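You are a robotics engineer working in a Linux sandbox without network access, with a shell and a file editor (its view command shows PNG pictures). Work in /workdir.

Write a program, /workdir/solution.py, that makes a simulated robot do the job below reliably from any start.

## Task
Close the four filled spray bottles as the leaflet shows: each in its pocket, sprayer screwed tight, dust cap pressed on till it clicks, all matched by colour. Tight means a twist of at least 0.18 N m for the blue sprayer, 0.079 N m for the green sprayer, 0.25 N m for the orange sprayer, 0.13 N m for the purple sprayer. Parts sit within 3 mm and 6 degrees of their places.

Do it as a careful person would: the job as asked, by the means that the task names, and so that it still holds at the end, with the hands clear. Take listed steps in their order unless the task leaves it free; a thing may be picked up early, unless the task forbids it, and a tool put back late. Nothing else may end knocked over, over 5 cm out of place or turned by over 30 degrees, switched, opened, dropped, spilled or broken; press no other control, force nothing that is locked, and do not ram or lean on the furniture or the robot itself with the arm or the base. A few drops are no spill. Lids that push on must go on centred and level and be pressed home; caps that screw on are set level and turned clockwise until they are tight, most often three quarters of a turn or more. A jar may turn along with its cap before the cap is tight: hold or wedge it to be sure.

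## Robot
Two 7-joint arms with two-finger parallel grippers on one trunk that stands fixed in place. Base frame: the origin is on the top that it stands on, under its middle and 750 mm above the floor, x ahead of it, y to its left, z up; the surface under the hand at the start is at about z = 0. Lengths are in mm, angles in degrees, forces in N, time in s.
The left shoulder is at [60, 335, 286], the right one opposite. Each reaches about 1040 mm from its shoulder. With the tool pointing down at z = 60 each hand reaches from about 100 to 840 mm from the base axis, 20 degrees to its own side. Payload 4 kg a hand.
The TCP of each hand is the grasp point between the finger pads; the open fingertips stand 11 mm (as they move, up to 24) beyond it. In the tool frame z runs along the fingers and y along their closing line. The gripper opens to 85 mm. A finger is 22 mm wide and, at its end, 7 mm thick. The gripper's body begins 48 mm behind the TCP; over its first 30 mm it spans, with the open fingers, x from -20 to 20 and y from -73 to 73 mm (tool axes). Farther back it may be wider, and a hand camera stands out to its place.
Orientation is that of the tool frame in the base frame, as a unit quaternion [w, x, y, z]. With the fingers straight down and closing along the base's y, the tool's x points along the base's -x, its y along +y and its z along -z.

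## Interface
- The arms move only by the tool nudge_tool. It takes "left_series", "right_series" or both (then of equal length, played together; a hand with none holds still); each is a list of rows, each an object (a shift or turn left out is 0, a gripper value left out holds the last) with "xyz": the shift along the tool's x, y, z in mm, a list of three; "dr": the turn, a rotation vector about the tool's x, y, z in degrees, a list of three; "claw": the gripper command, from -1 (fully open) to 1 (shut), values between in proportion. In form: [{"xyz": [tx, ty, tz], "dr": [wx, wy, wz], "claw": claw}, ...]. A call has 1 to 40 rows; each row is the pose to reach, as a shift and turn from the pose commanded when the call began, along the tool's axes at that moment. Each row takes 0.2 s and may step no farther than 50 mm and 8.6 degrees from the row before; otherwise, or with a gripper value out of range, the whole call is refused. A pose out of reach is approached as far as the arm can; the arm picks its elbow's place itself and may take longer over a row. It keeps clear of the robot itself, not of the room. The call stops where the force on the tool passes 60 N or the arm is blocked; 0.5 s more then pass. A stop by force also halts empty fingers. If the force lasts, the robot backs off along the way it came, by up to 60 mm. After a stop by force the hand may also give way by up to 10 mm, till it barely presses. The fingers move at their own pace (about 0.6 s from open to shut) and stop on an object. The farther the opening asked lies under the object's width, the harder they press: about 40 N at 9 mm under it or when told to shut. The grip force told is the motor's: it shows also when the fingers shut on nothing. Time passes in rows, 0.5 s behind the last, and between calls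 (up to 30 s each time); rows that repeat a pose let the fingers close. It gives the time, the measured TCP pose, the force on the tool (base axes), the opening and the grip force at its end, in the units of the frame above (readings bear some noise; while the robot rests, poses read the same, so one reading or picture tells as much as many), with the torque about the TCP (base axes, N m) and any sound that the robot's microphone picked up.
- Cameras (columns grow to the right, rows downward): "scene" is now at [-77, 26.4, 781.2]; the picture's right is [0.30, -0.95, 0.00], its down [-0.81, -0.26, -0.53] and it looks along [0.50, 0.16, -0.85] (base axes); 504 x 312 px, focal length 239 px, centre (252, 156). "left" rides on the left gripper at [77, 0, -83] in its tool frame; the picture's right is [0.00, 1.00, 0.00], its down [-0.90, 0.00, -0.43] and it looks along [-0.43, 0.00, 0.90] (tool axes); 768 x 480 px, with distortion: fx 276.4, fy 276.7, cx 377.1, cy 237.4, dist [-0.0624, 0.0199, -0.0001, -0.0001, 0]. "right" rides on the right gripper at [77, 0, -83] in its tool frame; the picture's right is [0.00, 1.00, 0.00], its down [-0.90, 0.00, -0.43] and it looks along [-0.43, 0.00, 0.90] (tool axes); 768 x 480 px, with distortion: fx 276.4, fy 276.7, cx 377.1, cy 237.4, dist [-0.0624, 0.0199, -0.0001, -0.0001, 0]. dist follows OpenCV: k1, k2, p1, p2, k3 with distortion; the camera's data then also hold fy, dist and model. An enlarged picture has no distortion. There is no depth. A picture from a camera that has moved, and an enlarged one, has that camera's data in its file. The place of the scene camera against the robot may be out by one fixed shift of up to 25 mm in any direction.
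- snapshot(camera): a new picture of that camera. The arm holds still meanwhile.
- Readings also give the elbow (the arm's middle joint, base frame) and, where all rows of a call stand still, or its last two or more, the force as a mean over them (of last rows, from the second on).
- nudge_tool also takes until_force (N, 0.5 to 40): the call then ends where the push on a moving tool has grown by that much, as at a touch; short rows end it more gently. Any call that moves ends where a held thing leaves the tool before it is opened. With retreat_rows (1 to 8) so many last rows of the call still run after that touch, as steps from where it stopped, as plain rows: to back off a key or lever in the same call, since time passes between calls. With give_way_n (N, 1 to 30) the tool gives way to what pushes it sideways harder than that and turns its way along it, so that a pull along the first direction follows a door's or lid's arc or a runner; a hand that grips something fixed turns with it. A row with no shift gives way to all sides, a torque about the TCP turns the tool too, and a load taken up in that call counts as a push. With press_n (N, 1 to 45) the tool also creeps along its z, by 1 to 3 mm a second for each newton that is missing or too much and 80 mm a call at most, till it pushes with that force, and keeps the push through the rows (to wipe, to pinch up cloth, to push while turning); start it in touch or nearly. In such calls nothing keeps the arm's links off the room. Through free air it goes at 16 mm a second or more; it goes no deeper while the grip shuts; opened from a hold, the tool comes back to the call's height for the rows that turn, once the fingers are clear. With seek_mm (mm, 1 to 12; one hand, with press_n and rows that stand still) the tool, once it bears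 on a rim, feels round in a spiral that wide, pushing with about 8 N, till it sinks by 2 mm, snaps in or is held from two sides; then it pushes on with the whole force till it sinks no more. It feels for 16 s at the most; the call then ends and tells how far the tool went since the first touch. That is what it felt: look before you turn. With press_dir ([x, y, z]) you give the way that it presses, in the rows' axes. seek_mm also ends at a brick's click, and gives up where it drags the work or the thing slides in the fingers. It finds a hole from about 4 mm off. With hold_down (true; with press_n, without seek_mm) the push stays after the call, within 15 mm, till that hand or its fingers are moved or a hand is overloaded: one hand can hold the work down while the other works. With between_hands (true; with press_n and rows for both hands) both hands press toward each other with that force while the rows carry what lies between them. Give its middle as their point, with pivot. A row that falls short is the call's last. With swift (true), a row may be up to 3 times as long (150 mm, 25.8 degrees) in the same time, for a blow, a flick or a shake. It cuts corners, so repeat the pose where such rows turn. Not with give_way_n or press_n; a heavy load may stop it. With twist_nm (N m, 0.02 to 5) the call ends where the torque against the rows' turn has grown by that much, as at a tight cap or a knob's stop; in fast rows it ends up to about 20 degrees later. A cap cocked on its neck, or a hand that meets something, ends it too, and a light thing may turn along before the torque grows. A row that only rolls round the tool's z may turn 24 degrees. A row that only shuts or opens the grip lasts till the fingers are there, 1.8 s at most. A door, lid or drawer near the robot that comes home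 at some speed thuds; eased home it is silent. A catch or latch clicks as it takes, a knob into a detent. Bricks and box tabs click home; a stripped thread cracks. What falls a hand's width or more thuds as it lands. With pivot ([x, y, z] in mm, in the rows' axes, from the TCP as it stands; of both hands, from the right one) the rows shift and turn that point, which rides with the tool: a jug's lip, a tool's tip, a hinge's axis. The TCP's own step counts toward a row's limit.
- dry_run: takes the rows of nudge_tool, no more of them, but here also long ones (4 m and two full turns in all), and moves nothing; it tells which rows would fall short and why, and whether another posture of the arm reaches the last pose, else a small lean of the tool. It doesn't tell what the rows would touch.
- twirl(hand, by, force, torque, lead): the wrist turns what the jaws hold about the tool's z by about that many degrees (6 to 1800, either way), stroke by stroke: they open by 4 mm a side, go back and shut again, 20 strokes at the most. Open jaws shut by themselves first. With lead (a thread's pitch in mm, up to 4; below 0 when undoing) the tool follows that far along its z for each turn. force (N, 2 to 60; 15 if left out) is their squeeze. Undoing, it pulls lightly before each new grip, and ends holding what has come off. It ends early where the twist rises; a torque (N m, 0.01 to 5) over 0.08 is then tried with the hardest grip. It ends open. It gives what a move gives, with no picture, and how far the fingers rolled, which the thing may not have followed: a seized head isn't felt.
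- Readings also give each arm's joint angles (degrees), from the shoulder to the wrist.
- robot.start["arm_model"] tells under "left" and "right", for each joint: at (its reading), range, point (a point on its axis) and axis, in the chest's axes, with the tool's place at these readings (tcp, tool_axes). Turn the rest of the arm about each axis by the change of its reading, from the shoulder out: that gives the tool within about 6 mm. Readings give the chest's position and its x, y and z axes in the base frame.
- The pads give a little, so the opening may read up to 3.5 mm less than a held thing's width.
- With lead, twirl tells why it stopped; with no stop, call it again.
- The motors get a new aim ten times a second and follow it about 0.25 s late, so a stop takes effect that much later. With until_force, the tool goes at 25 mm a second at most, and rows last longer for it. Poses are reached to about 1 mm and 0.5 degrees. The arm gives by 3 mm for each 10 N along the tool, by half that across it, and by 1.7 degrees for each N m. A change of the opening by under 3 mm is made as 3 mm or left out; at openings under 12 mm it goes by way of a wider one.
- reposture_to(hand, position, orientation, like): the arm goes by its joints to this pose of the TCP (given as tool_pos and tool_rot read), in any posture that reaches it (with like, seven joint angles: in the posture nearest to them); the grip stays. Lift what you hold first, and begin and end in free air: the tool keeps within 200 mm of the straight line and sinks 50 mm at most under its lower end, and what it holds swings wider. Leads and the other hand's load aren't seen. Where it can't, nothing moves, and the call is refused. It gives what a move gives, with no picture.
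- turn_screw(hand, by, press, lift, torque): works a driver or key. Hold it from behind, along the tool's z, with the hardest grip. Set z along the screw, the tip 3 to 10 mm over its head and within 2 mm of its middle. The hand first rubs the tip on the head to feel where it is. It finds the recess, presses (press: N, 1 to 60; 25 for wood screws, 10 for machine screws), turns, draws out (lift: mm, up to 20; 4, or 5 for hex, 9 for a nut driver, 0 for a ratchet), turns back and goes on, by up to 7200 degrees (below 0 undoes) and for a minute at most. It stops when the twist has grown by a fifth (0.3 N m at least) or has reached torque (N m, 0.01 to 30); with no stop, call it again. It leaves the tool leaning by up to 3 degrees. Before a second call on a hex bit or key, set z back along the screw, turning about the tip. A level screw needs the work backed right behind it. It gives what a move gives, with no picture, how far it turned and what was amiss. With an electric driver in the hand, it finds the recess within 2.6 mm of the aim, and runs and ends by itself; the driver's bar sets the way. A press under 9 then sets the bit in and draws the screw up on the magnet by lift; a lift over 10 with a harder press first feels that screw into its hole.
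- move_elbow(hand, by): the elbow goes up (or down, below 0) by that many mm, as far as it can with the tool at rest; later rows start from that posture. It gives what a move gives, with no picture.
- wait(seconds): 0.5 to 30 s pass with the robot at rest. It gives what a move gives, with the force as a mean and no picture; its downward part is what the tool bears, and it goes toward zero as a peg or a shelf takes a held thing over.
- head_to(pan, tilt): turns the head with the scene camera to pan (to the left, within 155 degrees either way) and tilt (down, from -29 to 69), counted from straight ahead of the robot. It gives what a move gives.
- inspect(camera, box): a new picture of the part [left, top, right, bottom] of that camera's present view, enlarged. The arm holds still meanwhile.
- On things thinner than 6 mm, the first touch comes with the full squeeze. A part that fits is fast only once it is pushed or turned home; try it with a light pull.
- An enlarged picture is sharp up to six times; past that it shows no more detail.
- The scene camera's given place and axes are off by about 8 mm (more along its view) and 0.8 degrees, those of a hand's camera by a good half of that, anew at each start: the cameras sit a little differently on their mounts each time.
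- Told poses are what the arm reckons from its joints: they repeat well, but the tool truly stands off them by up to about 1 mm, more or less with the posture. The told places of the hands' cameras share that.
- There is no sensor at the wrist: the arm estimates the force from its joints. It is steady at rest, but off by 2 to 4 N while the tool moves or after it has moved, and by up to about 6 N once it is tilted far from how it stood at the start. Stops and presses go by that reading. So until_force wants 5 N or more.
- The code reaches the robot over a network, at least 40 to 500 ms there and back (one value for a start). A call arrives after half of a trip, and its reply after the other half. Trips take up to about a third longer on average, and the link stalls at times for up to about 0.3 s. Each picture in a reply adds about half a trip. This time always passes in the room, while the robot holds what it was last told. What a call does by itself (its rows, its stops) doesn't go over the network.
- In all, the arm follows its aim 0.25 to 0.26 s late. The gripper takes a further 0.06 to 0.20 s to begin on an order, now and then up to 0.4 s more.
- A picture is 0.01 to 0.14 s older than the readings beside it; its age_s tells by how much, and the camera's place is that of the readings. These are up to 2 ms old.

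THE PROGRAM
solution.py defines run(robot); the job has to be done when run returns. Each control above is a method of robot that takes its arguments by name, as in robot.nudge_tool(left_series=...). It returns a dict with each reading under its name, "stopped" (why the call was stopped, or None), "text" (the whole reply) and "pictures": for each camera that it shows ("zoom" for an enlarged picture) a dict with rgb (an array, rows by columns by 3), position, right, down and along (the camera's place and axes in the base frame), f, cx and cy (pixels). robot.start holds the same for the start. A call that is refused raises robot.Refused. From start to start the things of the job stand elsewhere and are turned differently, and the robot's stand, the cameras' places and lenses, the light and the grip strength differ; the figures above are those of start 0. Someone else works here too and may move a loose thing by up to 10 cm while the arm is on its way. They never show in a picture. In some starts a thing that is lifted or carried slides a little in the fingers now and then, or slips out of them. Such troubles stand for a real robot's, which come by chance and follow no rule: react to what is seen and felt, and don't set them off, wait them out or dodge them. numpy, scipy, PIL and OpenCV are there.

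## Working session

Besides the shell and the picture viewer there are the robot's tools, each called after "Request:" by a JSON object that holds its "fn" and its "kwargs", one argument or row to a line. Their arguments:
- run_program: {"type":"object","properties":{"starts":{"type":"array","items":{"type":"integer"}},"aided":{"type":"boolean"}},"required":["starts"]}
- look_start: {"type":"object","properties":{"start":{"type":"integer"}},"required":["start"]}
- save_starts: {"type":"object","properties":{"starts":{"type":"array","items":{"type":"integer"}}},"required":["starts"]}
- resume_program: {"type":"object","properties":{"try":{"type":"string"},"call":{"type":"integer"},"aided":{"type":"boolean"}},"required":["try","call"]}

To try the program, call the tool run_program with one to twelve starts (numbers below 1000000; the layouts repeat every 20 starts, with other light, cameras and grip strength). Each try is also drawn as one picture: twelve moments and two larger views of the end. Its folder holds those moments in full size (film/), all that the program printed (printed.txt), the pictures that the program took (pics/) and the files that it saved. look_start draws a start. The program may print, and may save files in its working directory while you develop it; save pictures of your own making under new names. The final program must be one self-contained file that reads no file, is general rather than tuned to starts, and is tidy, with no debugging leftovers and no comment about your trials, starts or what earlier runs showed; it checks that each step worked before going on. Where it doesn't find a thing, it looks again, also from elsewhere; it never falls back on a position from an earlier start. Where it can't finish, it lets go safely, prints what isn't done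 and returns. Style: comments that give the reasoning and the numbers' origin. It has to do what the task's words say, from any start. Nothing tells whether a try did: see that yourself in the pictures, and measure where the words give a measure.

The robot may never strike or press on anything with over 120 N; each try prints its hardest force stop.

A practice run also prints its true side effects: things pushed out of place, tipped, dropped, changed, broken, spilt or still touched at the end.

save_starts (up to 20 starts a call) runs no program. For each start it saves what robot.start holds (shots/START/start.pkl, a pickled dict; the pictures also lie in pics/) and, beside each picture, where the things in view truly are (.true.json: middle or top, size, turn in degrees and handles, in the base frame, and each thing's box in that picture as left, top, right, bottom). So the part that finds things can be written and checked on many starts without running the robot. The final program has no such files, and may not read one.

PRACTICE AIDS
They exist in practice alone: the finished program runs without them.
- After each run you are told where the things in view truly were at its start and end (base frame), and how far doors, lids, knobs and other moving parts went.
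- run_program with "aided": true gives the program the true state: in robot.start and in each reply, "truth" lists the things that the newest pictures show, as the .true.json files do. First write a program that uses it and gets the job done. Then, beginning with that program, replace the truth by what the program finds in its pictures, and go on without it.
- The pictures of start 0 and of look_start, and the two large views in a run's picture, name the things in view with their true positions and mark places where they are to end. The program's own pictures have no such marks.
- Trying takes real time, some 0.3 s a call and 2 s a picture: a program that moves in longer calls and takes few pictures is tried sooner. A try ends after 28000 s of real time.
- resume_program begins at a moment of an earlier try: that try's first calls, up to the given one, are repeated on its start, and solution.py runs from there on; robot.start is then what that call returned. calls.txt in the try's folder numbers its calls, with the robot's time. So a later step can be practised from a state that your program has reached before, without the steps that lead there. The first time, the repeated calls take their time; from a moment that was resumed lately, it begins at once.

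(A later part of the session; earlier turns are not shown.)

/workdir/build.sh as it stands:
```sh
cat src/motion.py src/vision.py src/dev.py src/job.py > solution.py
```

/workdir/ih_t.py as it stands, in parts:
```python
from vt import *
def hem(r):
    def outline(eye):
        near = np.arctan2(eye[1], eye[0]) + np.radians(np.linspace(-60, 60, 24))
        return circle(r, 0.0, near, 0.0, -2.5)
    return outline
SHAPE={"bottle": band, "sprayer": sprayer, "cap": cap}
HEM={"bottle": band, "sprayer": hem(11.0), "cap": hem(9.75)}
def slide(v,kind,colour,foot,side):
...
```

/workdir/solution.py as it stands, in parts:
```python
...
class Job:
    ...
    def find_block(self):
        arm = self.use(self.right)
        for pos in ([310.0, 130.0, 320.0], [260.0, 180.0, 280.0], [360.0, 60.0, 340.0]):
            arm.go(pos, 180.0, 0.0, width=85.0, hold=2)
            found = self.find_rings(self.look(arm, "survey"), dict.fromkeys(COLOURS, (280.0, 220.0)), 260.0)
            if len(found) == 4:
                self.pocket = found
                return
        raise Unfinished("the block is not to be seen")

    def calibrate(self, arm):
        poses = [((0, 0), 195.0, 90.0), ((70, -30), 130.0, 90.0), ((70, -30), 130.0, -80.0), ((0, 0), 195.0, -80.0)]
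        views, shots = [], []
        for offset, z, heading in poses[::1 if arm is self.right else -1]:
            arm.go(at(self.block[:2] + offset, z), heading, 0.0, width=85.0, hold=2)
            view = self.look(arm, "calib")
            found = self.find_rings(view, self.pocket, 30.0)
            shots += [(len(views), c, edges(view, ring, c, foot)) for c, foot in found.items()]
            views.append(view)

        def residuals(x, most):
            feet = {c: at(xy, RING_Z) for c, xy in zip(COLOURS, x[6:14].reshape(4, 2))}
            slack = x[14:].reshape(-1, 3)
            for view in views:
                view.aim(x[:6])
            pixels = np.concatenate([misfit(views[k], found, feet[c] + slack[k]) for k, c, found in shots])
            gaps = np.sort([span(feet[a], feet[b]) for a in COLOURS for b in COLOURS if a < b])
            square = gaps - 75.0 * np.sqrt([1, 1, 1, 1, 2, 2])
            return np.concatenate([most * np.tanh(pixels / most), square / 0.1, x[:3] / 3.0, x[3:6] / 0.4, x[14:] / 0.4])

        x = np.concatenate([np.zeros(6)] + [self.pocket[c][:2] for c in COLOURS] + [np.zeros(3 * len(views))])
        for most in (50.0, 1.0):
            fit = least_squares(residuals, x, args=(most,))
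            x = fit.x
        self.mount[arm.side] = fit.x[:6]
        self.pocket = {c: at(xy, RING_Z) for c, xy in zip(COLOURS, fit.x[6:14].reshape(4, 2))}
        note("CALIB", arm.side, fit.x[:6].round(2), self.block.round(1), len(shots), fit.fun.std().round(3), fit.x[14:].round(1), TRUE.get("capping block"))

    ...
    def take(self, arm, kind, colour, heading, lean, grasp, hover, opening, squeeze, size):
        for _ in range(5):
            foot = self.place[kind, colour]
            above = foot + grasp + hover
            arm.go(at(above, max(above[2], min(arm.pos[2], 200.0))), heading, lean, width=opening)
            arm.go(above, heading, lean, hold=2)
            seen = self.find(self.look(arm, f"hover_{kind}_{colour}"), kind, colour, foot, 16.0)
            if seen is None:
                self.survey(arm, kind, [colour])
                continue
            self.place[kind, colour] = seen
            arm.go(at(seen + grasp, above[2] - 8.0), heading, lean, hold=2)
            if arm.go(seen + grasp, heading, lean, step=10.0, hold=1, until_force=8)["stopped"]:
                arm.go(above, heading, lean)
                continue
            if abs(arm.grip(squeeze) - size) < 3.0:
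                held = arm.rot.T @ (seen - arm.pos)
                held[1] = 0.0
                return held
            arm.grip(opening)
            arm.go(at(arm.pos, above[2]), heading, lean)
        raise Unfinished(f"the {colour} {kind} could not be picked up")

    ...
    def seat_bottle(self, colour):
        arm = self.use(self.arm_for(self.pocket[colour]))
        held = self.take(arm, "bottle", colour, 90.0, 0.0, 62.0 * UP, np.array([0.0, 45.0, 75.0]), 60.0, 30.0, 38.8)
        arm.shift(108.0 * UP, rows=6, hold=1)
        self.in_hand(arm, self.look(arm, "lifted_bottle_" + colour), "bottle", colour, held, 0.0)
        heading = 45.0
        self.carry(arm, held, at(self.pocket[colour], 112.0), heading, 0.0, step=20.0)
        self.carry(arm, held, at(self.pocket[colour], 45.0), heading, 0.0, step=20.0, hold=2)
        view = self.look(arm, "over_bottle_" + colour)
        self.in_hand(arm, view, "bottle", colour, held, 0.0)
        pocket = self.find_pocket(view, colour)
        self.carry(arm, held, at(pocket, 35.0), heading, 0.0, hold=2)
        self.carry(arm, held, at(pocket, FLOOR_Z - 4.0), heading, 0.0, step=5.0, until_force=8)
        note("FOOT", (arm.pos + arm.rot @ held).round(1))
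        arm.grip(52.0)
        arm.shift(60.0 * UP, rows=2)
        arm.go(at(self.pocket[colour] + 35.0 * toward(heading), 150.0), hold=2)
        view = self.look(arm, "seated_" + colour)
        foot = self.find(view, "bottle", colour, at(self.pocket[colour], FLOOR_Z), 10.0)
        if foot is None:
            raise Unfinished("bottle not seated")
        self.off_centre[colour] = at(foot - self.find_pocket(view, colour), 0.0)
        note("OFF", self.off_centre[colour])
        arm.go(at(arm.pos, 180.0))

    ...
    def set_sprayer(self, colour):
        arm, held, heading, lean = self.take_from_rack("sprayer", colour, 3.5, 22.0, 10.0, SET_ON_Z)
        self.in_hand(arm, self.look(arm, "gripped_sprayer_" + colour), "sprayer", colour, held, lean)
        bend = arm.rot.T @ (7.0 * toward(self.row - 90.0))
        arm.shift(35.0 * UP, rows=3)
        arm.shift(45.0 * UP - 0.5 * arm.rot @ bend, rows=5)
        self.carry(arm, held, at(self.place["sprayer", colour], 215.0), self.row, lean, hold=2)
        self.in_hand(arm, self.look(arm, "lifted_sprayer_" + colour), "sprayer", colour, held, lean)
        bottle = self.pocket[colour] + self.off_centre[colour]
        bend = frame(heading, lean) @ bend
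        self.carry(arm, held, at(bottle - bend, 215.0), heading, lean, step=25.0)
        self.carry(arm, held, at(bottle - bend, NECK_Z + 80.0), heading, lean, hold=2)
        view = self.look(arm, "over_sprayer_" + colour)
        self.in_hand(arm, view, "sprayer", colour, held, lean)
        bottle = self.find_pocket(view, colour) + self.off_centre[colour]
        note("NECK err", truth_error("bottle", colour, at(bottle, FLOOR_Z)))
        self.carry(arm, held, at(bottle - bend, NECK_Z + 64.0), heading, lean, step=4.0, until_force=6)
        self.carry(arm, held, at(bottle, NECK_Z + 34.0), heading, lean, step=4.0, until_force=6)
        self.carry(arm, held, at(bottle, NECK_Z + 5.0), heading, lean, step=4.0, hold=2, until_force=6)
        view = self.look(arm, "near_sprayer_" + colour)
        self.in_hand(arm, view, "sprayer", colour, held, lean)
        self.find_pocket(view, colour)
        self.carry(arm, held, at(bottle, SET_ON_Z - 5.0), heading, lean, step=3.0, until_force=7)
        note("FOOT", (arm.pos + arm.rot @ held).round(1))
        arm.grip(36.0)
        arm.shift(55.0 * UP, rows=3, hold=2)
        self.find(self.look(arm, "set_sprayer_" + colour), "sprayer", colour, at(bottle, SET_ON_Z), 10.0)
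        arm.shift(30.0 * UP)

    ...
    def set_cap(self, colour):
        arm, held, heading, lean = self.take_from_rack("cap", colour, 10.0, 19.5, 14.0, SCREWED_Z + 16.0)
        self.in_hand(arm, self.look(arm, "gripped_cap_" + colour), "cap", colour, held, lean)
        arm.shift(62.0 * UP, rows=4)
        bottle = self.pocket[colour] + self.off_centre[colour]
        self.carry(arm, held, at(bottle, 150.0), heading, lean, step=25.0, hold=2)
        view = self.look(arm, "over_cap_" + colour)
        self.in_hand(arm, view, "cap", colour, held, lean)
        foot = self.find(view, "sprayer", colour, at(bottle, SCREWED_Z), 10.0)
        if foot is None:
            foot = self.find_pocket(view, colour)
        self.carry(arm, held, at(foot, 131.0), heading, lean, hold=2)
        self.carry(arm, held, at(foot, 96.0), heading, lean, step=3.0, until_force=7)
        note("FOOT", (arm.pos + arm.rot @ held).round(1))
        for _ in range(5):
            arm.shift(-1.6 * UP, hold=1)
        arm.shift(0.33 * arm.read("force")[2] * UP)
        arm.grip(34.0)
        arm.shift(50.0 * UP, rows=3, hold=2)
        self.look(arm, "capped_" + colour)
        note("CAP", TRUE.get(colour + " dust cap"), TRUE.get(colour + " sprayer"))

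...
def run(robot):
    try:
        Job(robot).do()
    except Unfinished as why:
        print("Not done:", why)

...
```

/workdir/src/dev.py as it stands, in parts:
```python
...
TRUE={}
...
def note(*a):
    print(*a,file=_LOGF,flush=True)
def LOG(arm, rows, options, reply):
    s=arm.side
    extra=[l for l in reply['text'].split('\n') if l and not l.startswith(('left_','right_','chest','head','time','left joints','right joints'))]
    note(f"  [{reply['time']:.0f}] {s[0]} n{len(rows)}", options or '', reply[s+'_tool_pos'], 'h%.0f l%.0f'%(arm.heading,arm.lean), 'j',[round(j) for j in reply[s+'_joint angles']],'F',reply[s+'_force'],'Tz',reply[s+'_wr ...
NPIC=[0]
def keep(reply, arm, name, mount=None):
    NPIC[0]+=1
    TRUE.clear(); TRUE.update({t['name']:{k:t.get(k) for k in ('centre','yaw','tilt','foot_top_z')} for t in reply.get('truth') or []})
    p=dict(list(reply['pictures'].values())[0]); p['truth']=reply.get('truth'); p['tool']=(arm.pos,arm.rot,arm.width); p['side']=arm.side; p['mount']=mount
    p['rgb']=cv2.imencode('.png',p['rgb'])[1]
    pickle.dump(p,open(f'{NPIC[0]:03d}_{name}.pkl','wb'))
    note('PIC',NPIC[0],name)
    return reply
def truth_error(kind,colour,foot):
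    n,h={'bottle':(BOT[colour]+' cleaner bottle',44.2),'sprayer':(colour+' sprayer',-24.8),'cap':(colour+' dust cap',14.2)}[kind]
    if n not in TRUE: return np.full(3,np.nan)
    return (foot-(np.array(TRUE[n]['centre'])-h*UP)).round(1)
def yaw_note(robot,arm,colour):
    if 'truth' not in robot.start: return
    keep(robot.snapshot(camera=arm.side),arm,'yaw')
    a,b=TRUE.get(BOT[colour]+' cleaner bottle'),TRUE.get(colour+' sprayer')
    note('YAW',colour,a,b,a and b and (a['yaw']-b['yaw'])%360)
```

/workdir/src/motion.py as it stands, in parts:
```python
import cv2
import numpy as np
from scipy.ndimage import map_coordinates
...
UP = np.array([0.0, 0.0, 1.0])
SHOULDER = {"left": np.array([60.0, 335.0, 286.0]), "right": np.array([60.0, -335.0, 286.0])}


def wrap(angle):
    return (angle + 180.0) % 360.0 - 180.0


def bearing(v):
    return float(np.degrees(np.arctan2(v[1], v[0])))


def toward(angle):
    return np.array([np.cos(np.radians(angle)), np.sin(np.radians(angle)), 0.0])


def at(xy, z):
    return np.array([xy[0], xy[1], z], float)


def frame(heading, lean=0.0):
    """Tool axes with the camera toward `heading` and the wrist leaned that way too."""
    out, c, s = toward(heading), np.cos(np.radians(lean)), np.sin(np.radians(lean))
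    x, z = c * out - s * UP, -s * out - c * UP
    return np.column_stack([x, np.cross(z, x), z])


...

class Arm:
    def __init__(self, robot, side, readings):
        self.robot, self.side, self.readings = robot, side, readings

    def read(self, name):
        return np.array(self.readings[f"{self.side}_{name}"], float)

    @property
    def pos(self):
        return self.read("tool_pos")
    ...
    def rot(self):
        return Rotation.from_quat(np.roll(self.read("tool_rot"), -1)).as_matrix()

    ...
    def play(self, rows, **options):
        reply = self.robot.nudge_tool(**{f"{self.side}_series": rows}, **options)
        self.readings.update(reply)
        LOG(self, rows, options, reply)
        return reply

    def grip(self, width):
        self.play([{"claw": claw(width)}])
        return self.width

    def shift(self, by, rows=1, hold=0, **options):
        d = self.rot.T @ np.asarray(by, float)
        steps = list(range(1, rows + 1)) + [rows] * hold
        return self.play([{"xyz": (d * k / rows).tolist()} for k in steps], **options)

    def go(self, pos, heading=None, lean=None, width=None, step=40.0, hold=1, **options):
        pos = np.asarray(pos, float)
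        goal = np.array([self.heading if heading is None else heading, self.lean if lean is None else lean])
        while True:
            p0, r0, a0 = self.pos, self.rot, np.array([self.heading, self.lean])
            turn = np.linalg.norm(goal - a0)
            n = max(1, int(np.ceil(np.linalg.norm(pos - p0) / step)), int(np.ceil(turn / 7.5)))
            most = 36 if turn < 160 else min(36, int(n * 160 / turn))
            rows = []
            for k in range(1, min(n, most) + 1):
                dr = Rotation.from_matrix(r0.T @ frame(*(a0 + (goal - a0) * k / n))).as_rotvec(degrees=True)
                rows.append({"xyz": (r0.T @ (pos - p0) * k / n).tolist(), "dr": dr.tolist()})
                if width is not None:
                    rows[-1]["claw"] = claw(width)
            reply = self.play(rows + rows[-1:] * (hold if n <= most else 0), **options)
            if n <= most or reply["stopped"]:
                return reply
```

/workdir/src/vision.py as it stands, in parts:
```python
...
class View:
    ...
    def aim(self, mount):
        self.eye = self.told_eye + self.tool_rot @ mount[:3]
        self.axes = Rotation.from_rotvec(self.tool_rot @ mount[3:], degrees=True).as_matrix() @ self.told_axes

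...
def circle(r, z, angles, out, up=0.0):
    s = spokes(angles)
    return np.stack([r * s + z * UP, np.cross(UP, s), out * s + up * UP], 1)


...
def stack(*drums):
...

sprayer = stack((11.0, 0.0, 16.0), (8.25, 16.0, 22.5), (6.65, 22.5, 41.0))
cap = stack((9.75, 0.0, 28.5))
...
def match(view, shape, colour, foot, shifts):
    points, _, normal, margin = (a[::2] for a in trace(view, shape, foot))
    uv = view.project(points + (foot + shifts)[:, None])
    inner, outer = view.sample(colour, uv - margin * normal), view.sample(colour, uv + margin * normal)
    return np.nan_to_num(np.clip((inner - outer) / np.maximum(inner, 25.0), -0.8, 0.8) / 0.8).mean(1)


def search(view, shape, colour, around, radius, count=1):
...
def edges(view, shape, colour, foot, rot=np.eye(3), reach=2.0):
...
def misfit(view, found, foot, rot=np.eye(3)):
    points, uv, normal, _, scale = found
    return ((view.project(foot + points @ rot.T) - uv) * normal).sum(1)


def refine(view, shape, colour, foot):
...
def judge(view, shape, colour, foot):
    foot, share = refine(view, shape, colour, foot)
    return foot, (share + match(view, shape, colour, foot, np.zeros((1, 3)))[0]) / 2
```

```bash
cd /workdir; mkdir -p old; cp -r src old/src_019
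python3 - <<'E'
import re
m=open('src/motion.py').read()
m=m.replace("import cv2\n","from itertools import permutations\n\nimport cv2\n")
m=m.replace('''class Arm:
''','''class Setback(Exception):
    """A step went wrong; the message says how."""


class Arm:
''')
m=m.replace('''        self.robot, self.side, self.readings = robot, side, readings
''','''        self.robot, self.side, self.readings = robot, side, readings
        self.snapped = False
''')
m=m.replace('''        reply = self.robot.nudge_tool(**{f"{self.side}_series": rows}, **options)
        self.readings.update(reply)
        LOG(self, rows, options, reply)
        return reply
''','''        try:
            reply = self.robot.nudge_tool(**{f"{self.side}_series": rows}, **options)
        except self.robot.Refused as why:
            raise Setback(f"a move was refused: {why}") from why
        self.readings.update(reply)
        LOG(self, rows, options, reply)  # dev
        self.snapped |= "snap" in reply["text"]
        touched = "as much as was asked" in (reply["stopped"] or "")
        if reply["stopped"] and not touched:
            raise Setback(reply["stopped"])
        return touched

    def press(self, force, rows=5):
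        self.play([{}] * rows, press_n=force)

    def raise_elbow(self):
        wrist = self.pos - WRIST * self.rot[:, 2] - SHOULDER[self.side]
        if abs((self.read("elbow") - SHOULDER[self.side]) @ toward(bearing(wrist) + 90.0)) > 70.0:
            self.readings.update(self.robot.move_elbow(hand=self.side, by=100))
            note("ELBOW", self.side, self.read("elbow"))  # dev
''')
m=m.replace('''            reply = self.play(rows + rows[-1:] * (hold if n <= most else 0), **options)
            if n <= most or reply["stopped"]:
                return reply
''','''            touched = self.play(rows + rows[-1:] * (hold if n <= most else 0), **options)
            if n <= most or touched:
                return touched
''')
m=m.replace('''

def wrap(''','''WRIST = 310.0


def wrap(''')
m=m.replace('286.0])}\nWRIST','286.0])}\nWRIST')
open('src/motion.py','w').write(m)
v=open('src/vision.py').read()
v=v.replace('''sprayer = stack(''','''def hem(r):
    def outline(eye):
        return circle(r, 0.0, np.arctan2(eye[1], eye[0]) + np.radians(np.linspace(-60, 60, 24)), 0.0, -2.5)
    return outline


sprayer = stack(''')
open('src/vision.py','w').write(v)
E
sed -n 1,16p src/motion.py
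cat > src/job.py <<'E'

COLOURS = ("blue", "green", "orange", "purple")
SHAPE = {"bottle": band, "sprayer": sprayer, "cap": cap}
HEM = {"bottle": band, "sprayer": hem(11.0), "cap": hem(9.75)}
SIZE = {"bottle": 38.8, "sprayer": 22.0, "cap": 19.5}
SQUEEZE = {"bottle": 30.0, "sprayer": 10.0, "cap": 14.0}
OPENING = {"bottle": 56.0, "sprayer": 38.0, "cap": 36.0}
RING_Z, FLOOR_Z, TRAY_Z, RACK_Z = 30.0, 8.0, 4.0, 82.0
NECK_Z, SET_ON_Z, SCREWED_Z, CAPPED_Z = 96.5, 88.7, 85.0, 101.5
LEVELS = {"bottle": (0.0, TRAY_Z, FLOOR_Z, RING_Z), "sprayer": (RACK_Z,), "cap": (0.0, RING_Z, RACK_Z)}
TIP = 23.5
PARK = {"left": ((230.0, 490.0, 430.0), 20.0), "right": ((330.0, -270.0, 350.0), 45.0)}
TIGHT = {"blue": 0.18, "green": 0.079, "orange": 0.25, "purple": 0.13}
AIM = {"blue": 0.36, "green": 0.08, "orange": 0.5, "purple": 0.18}


def span(a, b):
    return float(np.linalg.norm(np.asarray(a)[:2] - np.asarray(b)[:2]))


def gap(point, a, b):
    way = (b - a)[:2]
    return span(point, a + (b - a) * np.clip((point - a)[:2] @ way / max(way @ way, 1e-6), 0.0, 1.0))


def hops(spacing, heading):
    rings = ((1.0, 0.0), (1.73, 30.0), (2.0, 0.0))
    return [np.zeros(3)] + [spacing * r * toward(heading + first + a) for r, first in rings for a in (0, 180, 60, 240, 120, 300)]


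class Load:
    def __init__(self, arm, kind, colour, foot):
        self.arm, self.kind, self.colour = arm, kind, colour
        self.origin, self.heading, self.lean = foot, arm.heading, arm.lean
        self.offset = arm.rot.T @ (foot - arm.pos) * (1, 0, 1)

    @property
    def foot(self):
        return self.arm.pos + self.arm.rot @ self.offset

    @property
    def held(self):
        return self.arm.width > SQUEEZE[self.kind] + 2.0

    def carry(self, foot, heading=None, **options):
        heading = self.arm.heading if heading is None else heading
        touched = self.arm.go(foot - frame(heading, self.lean) @ self.offset, heading, self.lean, **options)
        if not self.held:
            raise Setback("it slipped out of the fingers")
        return touched

    def measure(self, view):
        outline, lower = SHAPE[self.kind], HEM[self.kind]
        drops = np.arange(-20.0, 6.1)[:, None] * UP
        score = (match(view, outline, self.colour, self.foot, drops) + match(view, lower, self.colour, self.foot, drops)) / 2
        drop = drops[score.argmax()]
        slid = abs(drop[2]) > 2.0
        seen, share = refine(view, lower, self.colour, self.foot + slid * drop)
        note("INHAND", self.kind, self.colour, drop[2], score.max().round(2), round(share, 2), (self.arm.rot.T @ (seen - self.foot)).round(1), "err", truth_error(self.kind, self.colour, seen))  # dev
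        if score.max() > 0.55 and share > 0.4:
            self.offset = self.arm.rot.T @ (seen - self.arm.pos)

    def feel_in(self, xy, rim, seat, spacing):
        for hop in hops(spacing, self.arm.heading):
            above = at(xy + hop, rim + 2.5)
            self.carry(above, hold=2)
            if span(self.foot, above) > 0.4 * spacing:
                self.carry(above, hold=2)
            before = self.foot  # dev
            self.arm.shift((seat - 4.0 - self.foot[2]) * UP, rows=int((rim - seat + 8.0) / 2.0), hold=1, until_force=6)
            note("HOP", self.kind, self.colour, self.arm.rot.T @ at(before - xy, 0), self.foot[2].round(1))  # dev
            if not self.held:
                raise Setback("it slipped out of the fingers")
            if self.foot[2] < (rim + seat) / 2:
                return
        raise Setback("it would not go in")


class Job:
    def __init__(self, robot):
        self.robot = robot
        readings = dict(robot.start)
        self.left, self.right = Arm(robot, "left", readings), Arm(robot, "right", readings)
        self.mount = {side: np.zeros(6) for side in SHOULDER}
        self.pocket, self.place, self.seated = {}, {}, set()
        self.active, self.load, self.row = None, None, 0.0

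    def look(self, arm, name="x"):
        reply = self.robot.snapshot(camera=arm.side)
        keep(reply, arm, name, self.mount[arm.side])  # dev
        return View(reply["pictures"][arm.side], arm.rot, self.mount[arm.side])

    def park(self, arm):
        pos, heading = PARK[arm.side]
        if arm.pos[2] < 190.0:
            arm.go(at(arm.pos, 195.0))
        if arm is self.left:
            arm.go([340.0, 400.0, 300.0], heading, 0.0)
            arm.raise_elbow()
        arm.go(pos, heading, 0.0, width=40.0)
        arm.raise_elbow()

    def use(self, arm):
        if self.active is not arm:
            self.park(self.right if arm is self.left else self.left)
            if self.active is not None:
                arm.go([340.0, 400.0, 300.0] if arm is self.left else [320.0, 60.0, 260.0], None, 0.0)
            self.active = arm
        return arm

    def arm_for(self, xy):
        far = span(xy, SHOULDER["right"]) > 690.0 and span(xy, SHOULDER["left"]) > 235.0
        return self.left if far else self.right

    @property
    def block(self):
        return np.mean(list(self.pocket.values()), axis=0)

    def find_rings(self, view, around, radius):
        found = {}
        for colour in COLOURS:
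            for score, foot in search(view, ring, colour, at(around[colour], RING_Z), radius):
                if score > 0.45:
                    found[colour] = refine(view, ring, colour, foot)[0]
        return found

    def find_block(self):
        arm = self.use(self.right)
        for pos in ([310.0, 130.0, 320.0], [260.0, 180.0, 280.0], [360.0, 60.0, 340.0]):
            arm.go(pos, 180.0, 0.0, width=85.0, hold=2)
            found = self.find_rings(self.look(arm, "survey"), dict.fromkeys(COLOURS, (280.0, 220.0)), 260.0)
            if len(found) == 4:
                self.pocket = found
                return
        raise Setback("the block is not to be seen")

    def calibrate(self, arm):
        poses = [((0, 0), 195.0, 90.0), ((70, -30), 130.0, 90.0), ((70, -30), 130.0, -80.0), ((0, 0), 195.0, -80.0)]
        views, shots = [], []
        for offset, z, heading in poses:
            arm.go(at(self.block[:2] + offset, z), heading, 0.0, width=85.0, hold=2)
            view = self.look(arm, "calib")
            found = self.find_rings(view, self.pocket, 30.0)
            shots += [(len(views), c, edges(view, ring, c, foot)) for c, foot in found.items()]
            views.append(view)

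        def residuals(x, most):
            feet = {c: at(xy, RING_Z) for c, xy in zip(COLOURS, x[6:14].reshape(4, 2))}
            slack = x[14:].reshape(-1, 3)
            for view in views:
                view.aim(x[:6])
            pixels = np.concatenate([misfit(views[k], found, feet[c] + slack[k]) for k, c, found in shots])
            gaps = np.sort([span(feet[a], feet[b]) for a in COLOURS for b in COLOURS if a < b])
            square = gaps - 75.0 * np.sqrt([1, 1, 1, 1, 2, 2])
            return np.concatenate([most * np.tanh(pixels / most), square / 0.1, x[:3] / 3.0, x[3:6] / 0.4, x[14:] / 0.4])

        x = np.concatenate([np.zeros(6)] + [self.pocket[c][:2] for c in COLOURS] + [np.zeros(3 * len(views))])
        for most in (50.0, 1.0):
            fit = least_squares(residuals, x, args=(most,))
            x = fit.x
        self.mount[arm.side] = x[:6]
        self.pocket = {c: at(xy, RING_Z) for c, xy in zip(COLOURS, x[6:14].reshape(4, 2))}
        note("CALIB", arm.side, x[:6].round(2), self.block.round(1), len(shots), fit.fun.std().round(3), x[14:].round(1), TRUE.get("capping block"))  # dev

    def track_block(self, view):
        found = self.find_rings(view, self.pocket, 14.0)
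        if len(found) < 2:
            found = self.find_rings(view, self.pocket, 140.0)
        if len(found) < 2:
            raise Setback("the block is not to be seen")
        old, new = (np.array([complex(*d[c][:2]) for c in found]) for d in (self.pocket, found))
        turn = np.vdot(old - old.mean(), new - new.mean())
        before = self.block  # dev
        for c, foot in self.pocket.items():
            z = (complex(*foot[:2]) - old.mean()) * turn / abs(turn) + new.mean()
            self.pocket[c] = at((z.real, z.imag), RING_Z)
        note("BLOCK", len(found), self.block.round(1), (self.block - before).round(1), np.degrees(np.angle(turn)).round(1))  # dev

    def find_pocket(self, view, colour):
        for score, foot in search(view, ring, colour, self.pocket[colour], 14.0):
            foot, quality = judge(view, ring, colour, foot)
            note("RING", colour, foot.round(1), round(quality, 2), (foot - self.pocket[colour]).round(1))  # dev
            if quality > 0.35 and span(foot, self.pocket[colour]) < 5.0:
                return foot
        self.track_block(view)
        return self.pocket[colour]

    def make_room(self):
        nearest = min(span(p, SHOULDER["left"]) for p in self.pocket.values())
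        if nearest > 143.0:
            return
        arm = self.use(self.right)
        a, b = sorted(self.pocket.values(), key=lambda p: -p[0])[:2]
        heading = wrap(2 * (bearing(a - b) + 90.0)) / 2
        wall = (a + b) / 2
        by = next((d for d in range(8, 42) if min(span(p + (d, 0, 0), SHOULDER["left"]) for p in self.pocket.values()) > 148.0), 42)
        arm.go(at(wall, 150.0), heading, 0.0, width=48.0)
        arm.go(at(wall, 62.0), hold=2)
        arm.go(at(wall, 38.0), until_force=10)
        arm.grip(30.0)
        arm.shift((by, 0.0, 0.0), rows=8, hold=1)
        arm.grip(46.0)
        arm.shift(60.0 * UP, rows=3)
        self.pocket = {c: p + (by, 0, 0) for c, p in self.pocket.items()}
        arm.go(at(self.block, 195.0), width=85.0, hold=2)
        self.track_block(self.look(arm, "shifted"))

    def find(self, view, kind, colour, around, radius):
        best, least = None, 0.6
        for _, foot in search(view, SHAPE[kind], colour, around, radius, count=3):
            foot, quality = judge(view, SHAPE[kind], colour, foot)
            sight = foot + 50.0 * UP - view.eye
            behind = view.eye + sight * (RING_Z - view.eye[2]) / sight[2]
            if kind == "bottle" and span(foot, self.pocket[colour]) > 8.0 and span(behind, self.pocket[colour]) < 45.0:
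                continue
            rival = {"sprayer": cap, "cap": sprayer}.get(kind)
            if quality > least and not (rival and judge(view, rival, colour, foot)[1] > quality):
                best, least = foot, quality
        note("FIND", kind, colour, *([] if best is None else [best.round(1), round(least, 2), "err", truth_error(kind, colour, best)]))  # dev
        return best

    def viewpoints(self, kind):
        if kind == "bottle":
            around = at(self.block + (50.0, -190.0, 0.0), TRAY_Z)
            spots = (((0, 130), 90.0), ((-70, 110), 120.0), ((60, 90), 50.0), ((0, 0), -70.0))
        else:
            around = at(self.block + (20.0, 205.0, 0.0), RACK_Z)
            spots = (((50, -30), 0.0), ((20, -90), -70.0), ((90, -50), -30.0), ((60, -160), -40.0))
        return around, [(at(around[:2] + spot, 200.0 if kind == "bottle" else 250.0), heading) for spot, heading in spots]

    def survey(self, arm, kind, colours):
        around, poses = self.viewpoints(kind)
        missing = list(colours)
        for pos, heading in poses:
            arm.go(pos, heading, 0.0, width=85.0, hold=2)
            view = self.look(arm, "survey_" + kind)
            for colour in list(missing):
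                foot = self.find(view, kind, colour, around, 220.0)
                if foot is not None:
                    self.place[kind, colour] = foot
                    missing.remove(colour)
            if not missing:
                return

    def relocate(self, arm, kind, colour):
        around, poses = self.viewpoints(kind)
        sightings = []
        for pos, heading in poses:
            arm.go(at(arm.pos, max(arm.pos[2], 190.0)))
            arm.go(pos, heading, 0.0, width=85.0, hold=2)
            view = self.look(arm, f"relocate_{kind}_{colour}")
            seen = [self.find(view, kind, colour, at(around, z), 300.0) for z in LEVELS[kind]]
            pairs = [(span(a, b), (a + b) / 2) for old in sightings for a, b in zip(old, seen) if a is not None and b is not None]
            sightings.append(seen)
            if pairs and min(p[0] for p in pairs) < 5.0:
                self.place[kind, colour] = min(pairs, key=lambda p: p[0])[1]
                note("RELOCATED", kind, colour, self.place[kind, colour], truth_error(kind, colour, self.place[kind, colour]))  # dev
                return
        self.place.pop((kind, colour), None)
        raise Setback(f"the {kind} is nowhere to be seen standing")

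    def take(self, arm, kind, colour, heading, lean, grasp, hover):
        foot = self.place[kind, colour]
        above = foot + grasp + hover
        arm.go(at(above, max(above[2], min(arm.pos[2], 200.0))), heading, lean, width=OPENING[kind])
        arm.raise_elbow()
        arm.go(above, heading, lean, hold=2)
        seen = self.find(self.look(arm, f"hover_{kind}_{colour}"), kind, colour, foot, 16.0)
        del self.place[kind, colour]
        if seen is None:
            raise Setback(f"the {kind} is not where it was")
        arm.go(at(seen + grasp, above[2] - 15.0), heading, lean, hold=2)
        if arm.go(seen + grasp, heading, lean, step=10.0, until_force=8):
            raise Setback(f"the fingers met something beside the {kind}")
        if abs(arm.grip(SQUEEZE[kind]) - SIZE[kind]) > 3.0:
            raise Setback(f"the fingers missed the {kind}")
        self.load = Load(arm, kind, colour, seen)
        self.load.lean = lean
        return self.load

    def release(self, rise):
        arm = self.load.arm
        arm.grip(OPENING[self.load.kind] - 2.0)
        self.load = None
        arm.shift(rise * UP, rows=3)

    def bottles(self):
        standing = {c: p for (kind, c), p in self.place.items() if kind == "bottle"}
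        return standing | {c: self.pocket[c] for c in self.seated}

    def bottle_order(self, colours):
        def leeway(order):
            standing, total = self.bottles(), 0.0
            for colour in order:
                start = standing.pop(colour, self.pocket[colour])
                total += min([65.0] + [gap(p, start, self.pocket[colour]) for p in standing.values()])
                standing[colour] = self.pocket[colour]
            return total
        return max(permutations(colours), key=leeway)

    def seat_bottle(self, colour):
        arm = self.use(self.arm_for(self.pocket[colour]))
        if ("bottle", colour) not in self.place:
            self.relocate(arm, "bottle", colour)
        foot = self.place["bottle", colour]
        others = [p for c, p in self.bottles().items() if c != colour]

        def finger_room(heading):
            half = 55.0 * toward(heading + 90.0)
            return min([40.0] + [gap(p, foot - half, foot + half) for p in others])

        heading = max((90.0, 70.0, 110.0, 45.0, 20.0), key=finger_room)
        load = self.take(arm, "bottle", colour, heading, 0.0, 62.0 * UP, 75.0 * UP + 45.0 * toward(heading))
        load.carry(at(load.foot, RING_Z + 12.0), step=12.0)
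        view = self.look(arm, "lifted_bottle_" + colour)
        load.measure(view)
        for other in set(COLOURS) - self.seated - {colour}:
            seen = self.find(view, "bottle", other, at((load.foot + self.pocket[colour]) / 2, TRAY_Z), 130.0)
            if seen is not None and span(seen, self.place.get(("bottle", other), (0, 0))) > 15.0:
                self.place["bottle", other] = seen
        for _ in range(3):
            pocket = self.pocket[colour]
            if any(gap(p, load.foot, pocket) < 56.0 for p in self.bottles().values()):
                load.carry(at(load.foot, NECK_Z + 15.0), step=18.0)
                load.carry(at(pocket, NECK_Z + 15.0), 45.0, step=20.0)
            load.carry(at(pocket, RING_Z + 12.0), 45.0, step=18.0, hold=2)
            view = self.look(arm, "over_bottle_" + colour)
            load.measure(view)
            seen = self.find_pocket(view, colour)
            if span(seen, pocket) < 6.0:
                break
        load.feel_in(seen, RING_Z + 1.0, FLOOR_Z, 2.5)
        self.release(60.0)
        arm.go(at(self.pocket[colour] + 35.0 * toward(45.0), 150.0), hold=2)
        if self.find(self.look(arm, "seated_" + colour), "bottle", colour, at(self.pocket[colour], FLOOR_Z), 10.0) is None:
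            raise Setback("the bottle does not stand in its pocket")
        self.seated.add(colour)

    def survey_rack(self, kind, colours):
        self.survey(self.use(self.left), kind, colours)
        row = np.array([p[:2] for (k, _), p in self.place.items() if k == kind])
        if len(row) > 1:
            self.row = wrap(2 * bearing(np.linalg.svd(row - row.mean(0))[2][0])) / 2
        return sorted(colours, key=lambda c: -self.place.get((kind, c), (0.0,))[0])

    def take_from_rack(self, kind, colour, tips_z, end_z):
        arm = self.use(self.left)
        if (kind, colour) not in self.place:
            self.relocate(arm, kind, colour)
        heading = bearing(self.pocket[colour] - SHOULDER["left"])
        ends = ((self.place[kind, colour] + tips_z * UP, self.row), (at(self.pocket[colour], end_z + tips_z - 10.0), heading))
        for lean in np.arange(0.0, 28.0, 2.0):
            if all(np.linalg.norm(tips - (TIP + WRIST) * frame(h, lean)[:, 2] - SHOULDER["left"]) > 256.0 for tips, h in ends):
                break
        x, _, z = frame(self.row, lean).T
        grasp = (tips_z + 7.0 * np.sin(np.radians(lean))) * UP - TIP * z - 0.18 * lean * x
        return self.take(arm, kind, colour, self.row, float(lean), grasp, 50.0 * UP), heading

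    def set_sprayer(self, colour):
        load, heading = self.take_from_rack("sprayer", colour, 3.5, SET_ON_Z)
        arm, start = load.arm, load.foot
        load.carry(start + 35.0 * UP, step=12.0, hold=0)
        load.carry(start + 80.0 * UP - 3.5 * toward(self.row - 90.0), step=10.0, hold=0)
        load.carry(at(start, 218.0), step=25.0)
        for _ in range(3):
            pocket = self.pocket[colour]
            load.carry(at(pocket - 7.0 * toward(heading - 90.0), 218.0), heading, step=25.0, hold=2)
            view = self.look(arm, "over_sprayer_" + colour)
            load.measure(view)
            neck = self.find_pocket(view, colour)
            if span(neck, pocket) < 6.0:
                break
        for turn in (0, 60, -60, 120, -120, 180):
            bend = 7.0 * toward(heading - 90.0 + turn)
            load.carry(at(neck - bend, NECK_Z + 80.0), step=15.0, hold=2)
            if not (load.carry(at(neck - bend, NECK_Z + 64.0), step=4.0, hold=0, until_force=6)
                    or load.carry(at(neck, NECK_Z + 34.0), step=5.0, hold=0, until_force=6)):
                break
            load.carry(at(load.foot, NECK_Z + 80.0), step=10.0)
        else:
            raise Setback("the tube would not go into the neck")
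        load.carry(at(neck, NECK_Z + 5.0), step=5.0, hold=2, until_force=6)
        view = self.look(arm, "near_sprayer_" + colour)
        load.measure(view)
        seen = self.find(view, "bottle", colour, at(neck, FLOOR_Z), 6.0)
        load.feel_in(neck if seen is None else seen, NECK_Z, SET_ON_Z, 0.8)
        self.release(65.0)

    def find_sprayer(self, arm, colour, z):
        for heading, height in ((95.0, 172.0), (20.0, 200.0), (-60.0, 172.0)):
            pocket = self.pocket[colour]
            arm.go(at(pocket, max(height, min(arm.pos[2], 200.0))), heading, 0.0, width=40.0, hold=2)
            view = self.look(arm, "screw_" + colour)
            foot = self.find(view, "sprayer", colour, at(pocket, z), 10.0)
            if foot is not None and span(foot, pocket) < 4.5:
                return foot
            self.track_block(view)
        raise Setback("the sprayer does not sit on its bottle")

    def grip_step(self, arm, foot, heading):
        tips = foot[2] + 16.0 + 1.2
        for _ in range(4):
            arm.go(at(foot, tips + TIP), heading, 0.0, width=28.0, step=15.0, hold=2)
            width = arm.grip(0.0)
            if abs(width - 16.5) < 1.5:
                return
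            arm.grip(28.0)
            tips += 2.0 if width > 16.5 else -2.0
        raise Setback("the fingers found no hold on the sprayer")

    def tighten(self, arm, colour, force, idle):
        axis = np.cross(UP, toward(bearing(SHOULDER[arm.side] - arm.pos)))
        pivot = [0.0, 0.0, arm.pos[2] - FLOOR_Z]

        def rows(lean, roll, n):
            turns = (Rotation.from_rotvec(arm.rot.T @ axis * lean * k / n, degrees=True)
                     * Rotation.from_rotvec([0.0, 0.0, roll * k / n], degrees=True) for k in range(1, n + 1))
            return [{"dr": turn.as_rotvec(degrees=True).tolist()} for turn in turns]

        twists, leaned = [], 0.0
        for lean in (0.0, 0.0, 4.0) + (0.8,) * 8:
            arm.play(rows(lean, 9.0, 3 if lean > 1.0 else 2), press_n=force, pivot=pivot)
            leaned += lean
            twists.append(-arm.read("wrist_torque") @ arm.rot[:, 2] - idle)
            note("TWIST", colour, round(leaned, 1), round(twists[-1], 2), arm.read("force"), "z", arm.pos[2])  # dev
            yaw_note(self.robot, arm, colour)  # dev
            if len(twists) > 1 and np.mean(twists[-2:]) > AIM[colour] or np.hypot(*arm.read("force")[:2]) > 25.0:
                break
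        if leaned:
            arm.play(rows(-leaned, 0.0, 4), press_n=force, pivot=pivot)
        return np.mean(twists[-2:])

    def screw(self, colour):
        arm = self.use(self.arm_for(self.pocket[colour]))
        foot = self.find_sprayer(arm, colour, SET_ON_Z)
        yaw_note(self.robot, arm, colour)  # dev
        idle = []
        for stroke in range(5):
            last = stroke >= 2
            force = float(np.clip(TIGHT[colour] / 0.0035, 30.0, 45.0)) if last else 28.0
            self.grip_step(arm, at(foot, max(SET_ON_Z - 1.55 * stroke, SCREWED_Z)), 95.0)
            roll = 85.0 if last else 185.0
            turns = [{"dr": [0.0, 0.0, a]} for a in np.linspace(0.0, roll, int(roll / 21.0) + 2)[1:]]
            arm.play([{}] * 3 + turns + turns[-1:], press_n=force)
            low = arm.pos[2] - TIP < SCREWED_Z + 16.0 + 3.2
            twist = self.tighten(arm, colour, force, np.mean(idle)) if last else 0.0
            arm.press(2.0)
            arm.grip(28.0)
            idle.append(-arm.read("wrist_torque") @ arm.rot[:, 2])
            note("STROKE", colour, stroke, low, round(twist, 2), np.round(idle, 2))  # dev
            if low and twist >= TIGHT[colour]:
                arm.go(at(foot, 180.0), None, 0.0, step=25.0)
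                return
            back = 95.0 - arm.heading
            arm.play([{"xyz": [0.0, 0.0, -2.0], "dr": [0.0, 0.0, -a]} for a in np.linspace(0.0, back, int(back / 21.0) + 2)[1:]])
        raise Setback("it did not get tight")

    def set_cap(self, colour):
        load, heading = self.take_from_rack("cap", colour, 10.0, CAPPED_Z)
        arm = load.arm
        load.carry(at(load.foot, 150.0), step=18.0)
        for _ in range(3):
            load.carry(at(self.pocket[colour], 170.0), heading, step=25.0, hold=2)
            view = self.look(arm, "over_cap_" + colour)
            load.measure(view)
            foot = self.find(view, "sprayer", colour, at(self.pocket[colour], SCREWED_Z), 10.0)
            if foot is not None:
                break
            self.track_block(view)
        else:
            raise Setback("the sprayer is not to be seen")
        arm.snapped = False
        load.feel_in(foot, SCREWED_Z + 43.0, CAPPED_Z, 1.5)
        for force in (16.0, 24.0):
            if not arm.snapped:
                arm.press(force, rows=6)
                note("CAPPRESS", colour, force, load.foot, arm.snapped)  # dev
        arm.press(2.0, rows=4)
        self.release(50.0)
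        if not arm.snapped:
            self.push_cap(arm, foot)
        seen = self.find(self.look(arm, "capped_" + colour), "cap", colour, at(foot, CAPPED_Z), 10.0)
        note("CAP", colour, arm.snapped, TRUE.get(colour + " dust cap"))  # dev
        if seen is None or span(seen, foot) > 3.0:
            raise Setback("the cap does not sit on its sprayer")

    def push_cap(self, arm, foot):
        top = at(foot, CAPPED_Z + 28.5) - TIP * arm.rot[:, 2]
        arm.grip(0.0)
        arm.go(top + 10.0 * UP, hold=2)
        arm.go(top - 4.0 * UP, step=3.0, until_force=6)
        arm.press(26.0, rows=7)
        arm.press(2.0, rows=4)
        arm.go(top + 35.0 * UP, width=36.0, hold=2)

    def let_go(self):
        arm, load = self.active, self.load
        self.load = None
        if load and load.held:
            clear = {"bottle": NECK_Z + 15.0, "sprayer": 218.0, "cap": 150.0}[load.kind]
            bend = (load.kind == "sprayer") * 3.5 * toward(load.heading - 90.0)
            load.carry(at(load.foot, clear), step=10.0)
            load.carry(at(load.origin - bend, clear), load.heading, step=20.0, hold=2)
            if not load.carry(load.origin - bend + 45.0 * UP, step=5.0, until_force=6):
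                load.carry(load.origin - 3.0 * UP, step=4.0, until_force=6)
        elif arm.read("force")[2] > 8.0:
            arm.press(2.0)
        arm.grip(max(arm.width + 14.0, 30.0))
        arm.go(at(arm.pos, max(arm.pos[2], 195.0)), step=20.0)

    def attempt(self, step, colour, what):
        for _ in range(4):
            try:
                step(colour)
                return True
            except Setback as why:
                reason = why
                note("SETBACK", what, colour, why)  # dev
                self.let_go()
                self.look(self.active, "setback")  # dev
        print(f"Not done: {what.format(colour)} ({reason}), nor the later steps for that colour.")
        return False

    def do(self):
        self.find_block()
        self.calibrate(self.right)
        self.make_room()
        self.calibrate(self.use(self.left))
        self.survey(self.use(self.right), "bottle", COLOURS)
        going = [c for c in self.bottle_order(COLOURS) if self.attempt(self.seat_bottle, c, "the {} bottle into its pocket")]
        going = [c for c in self.survey_rack("sprayer", going) if self.attempt(self.set_sprayer, c, "the {} sprayer onto its bottle")]
        going.sort(key=lambda c: self.arm_for(self.pocket[c]).side)
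        going = [c for c in going if self.attempt(self.screw, c, "the {} sprayer screwed tight")]
        going = [c for c in self.survey_rack("cap", going) if self.attempt(self.set_cap, c, "the {} cap pressed on")]
        self.park(self.active)


def run(robot):
    try:
        Job(robot).do()
    except Setback as why:
        print("Not done:", why)
E
python3 - <<'E'
d=open('/workdir/src/dev.py').read()
d=d.replace('''    extra=[l for l in reply['text'].split('\\n') if l and not l.startswith(('left_','right_','chest','head','time','left joints','right joints'))]''','''    extra=[l[:170] for l in reply['text'].split('\\n') if l and not l.startswith(('left_','right_','chest','head','time','left joints','right joints','stops so far','hardest press'))]
    extra=['TOUCH' if 'as much as was asked' in l else l for l in extra]''')
d=d.replace("'w',reply[s+'_grip_width'],","'w',reply[s+'_grip_width'],reply[s+'_gripper_force'],'ey',round(reply[s+'_elbow'][1]),")
d=d.replace("""    note('YAW',colour,a,b,a and b and (a['yaw']-b['yaw'])%360)""","""    note('YAW',colour,a and (a['centre'],a['tilt']),a and b and (a['yaw']-b['yaw'])%360, TRUE.get('capping block',{}).get('centre'))""")
d=d.replace("    pickle.dump(p,open(f'{NPIC[0]:03d}_{name}.pkl','wb'))\n    note('PIC',NPIC[0],name)","    if name!='yaw': pickle.dump(p,open(f'{NPIC[0]:03d}_{name}.pkl','wb')); note('PIC',NPIC[0],name)")
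open('/workdir/src/dev.py','w').write(d)
E
sh build.sh; python3 -m pyflakes solution.py 2>&1 | head; python3 --version; grep -n "stopped" runs/019_start0/log.txt | head -2 | cut -c150-
```

```text
from itertools import permutations

import cv2
import numpy as np
from scipy.ndimage import map_coordinates
from scipy.optimize import least_squares
from scipy.spatial.transform import Rotation

UP = np.array([0.0, 0.0, 1.0])
SHOULDER = {"left": np.array([60.0, 335.0, 286.0]), "right": np.array([60.0, -335.0, 286.0])}
WRIST = 310.0


def wrap(angle):
    return (angle + 180.0) % 360.0 - 180.0

python3.13: No module named pyflakes
Python 3.13.15
hing, up to 24 N', 'stops so far: 1', 'stopped in row 7 (left hand): the arm was blocked (upper arm on something outside); the commanded pose is now the measured one']
1', "stopped in row 8 (right hand): the force on the tool changed by as much as was asked; the commanded pose now lies on the row's line, as far along as the tool got"]
```

```bash
cd /workdir; cat runs/*/printed.txt runs/*/log.txt 2>/dev/null | grep -o "stopped[^']\{0,110\}\|fell short[^']\{0,80\}\|out of reach[^']\{0,80\}" | sed -e 's/row [0-9]*/row N/' -e 's/[0-9.]\+/N/g' | sort | uniq -c | sort -rn | head -12; grep -rh "\"stopped\"\]\|'stopped'\]" runs/00*/solution.py | head -3; grep -h "force on the tool\|until_force" runs/00[5-9]*/printed.txt | cut -c1-250 | head -3
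```

```text
     17 stopped in row N (left hand): the force on the tool changed by as much as was asked; the commanded pose now lies on t
      8 stopped in row N (right hand): the torque grew by the amount asked; the commanded pose is now the measured one
      7 stopped in row N (right hand): the force on the tool changed by as much as was asked; the commanded pose now lies on 
      6 stopped in row N (left hand): the force on the tool changed by as much as was asked; the commanded pose now lies on 
      3 stopped in row N (right hand): the force on the tool changed by as much as was asked; the commanded pose now lies on
      2 stopped in row N (left hand): the torque grew by the amount asked; the commanded pose is now the measured one
      2 stopped in row N (left hand): the arm was blocked (upper arm on something outside); the commanded pose is now the mea
      2 stopped
      1 stopped in row N (right hand): the held thing left the tool; the commanded pose is now the measured one
        print(tag,'t',res['time'],'pos',res[h+'_tool_pos'],'F',res[h+'_force'],'T',res[h+'_wrist_torque'],'w',res[h+'_grip_width'],'gf',res[h+'_gripper_force'],'stop',res['stopped'])
        print(tag,'t',res['time'],'pos',res[h+'_tool_pos'],'F',res[h+'_force'],'T',res[h+'_wrist_torque'],'w',res[h+'_grip_width'],'gf',res[h+'_gripper_force'],'stop',res['stopped'])
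        print(tag,'t',res['time'],'pos',res[h+'_tool_pos'],'F',res[h+'_force'],'T',res[h+'_wrist_torque'],'w',res[h+'_grip_width'],'gf',res[h+'_gripper_force'],'stop',res['stopped'])
 t 20.4 pos [339.6, 258.4, 69.7] F [-0.6, -1.6, 0.1] T [0.17, -0.11, 0.13] w 38.8 gf 35.4 stop stopped in row 14 (right hand): the force on the tool changed by as much as was asked; the commanded pose now lies on the row's line, as far along as the t
stopped in row 14 (right hand): the force on the tool changed by as much as was asked; the commanded pose now lies on the row's line, as far along as the tool got
 t 57.4 pos [339.0, 258.5, 115.7] F [-0.2, -1.7, 1.1] T [0.41, -0.07, 0.16] w 22.1 gf 35.8 stop stopped in row 18 (left hand): the force on the tool changed by as much as was asked; the commanded pose now lies on the row's line, as far along as the t
```

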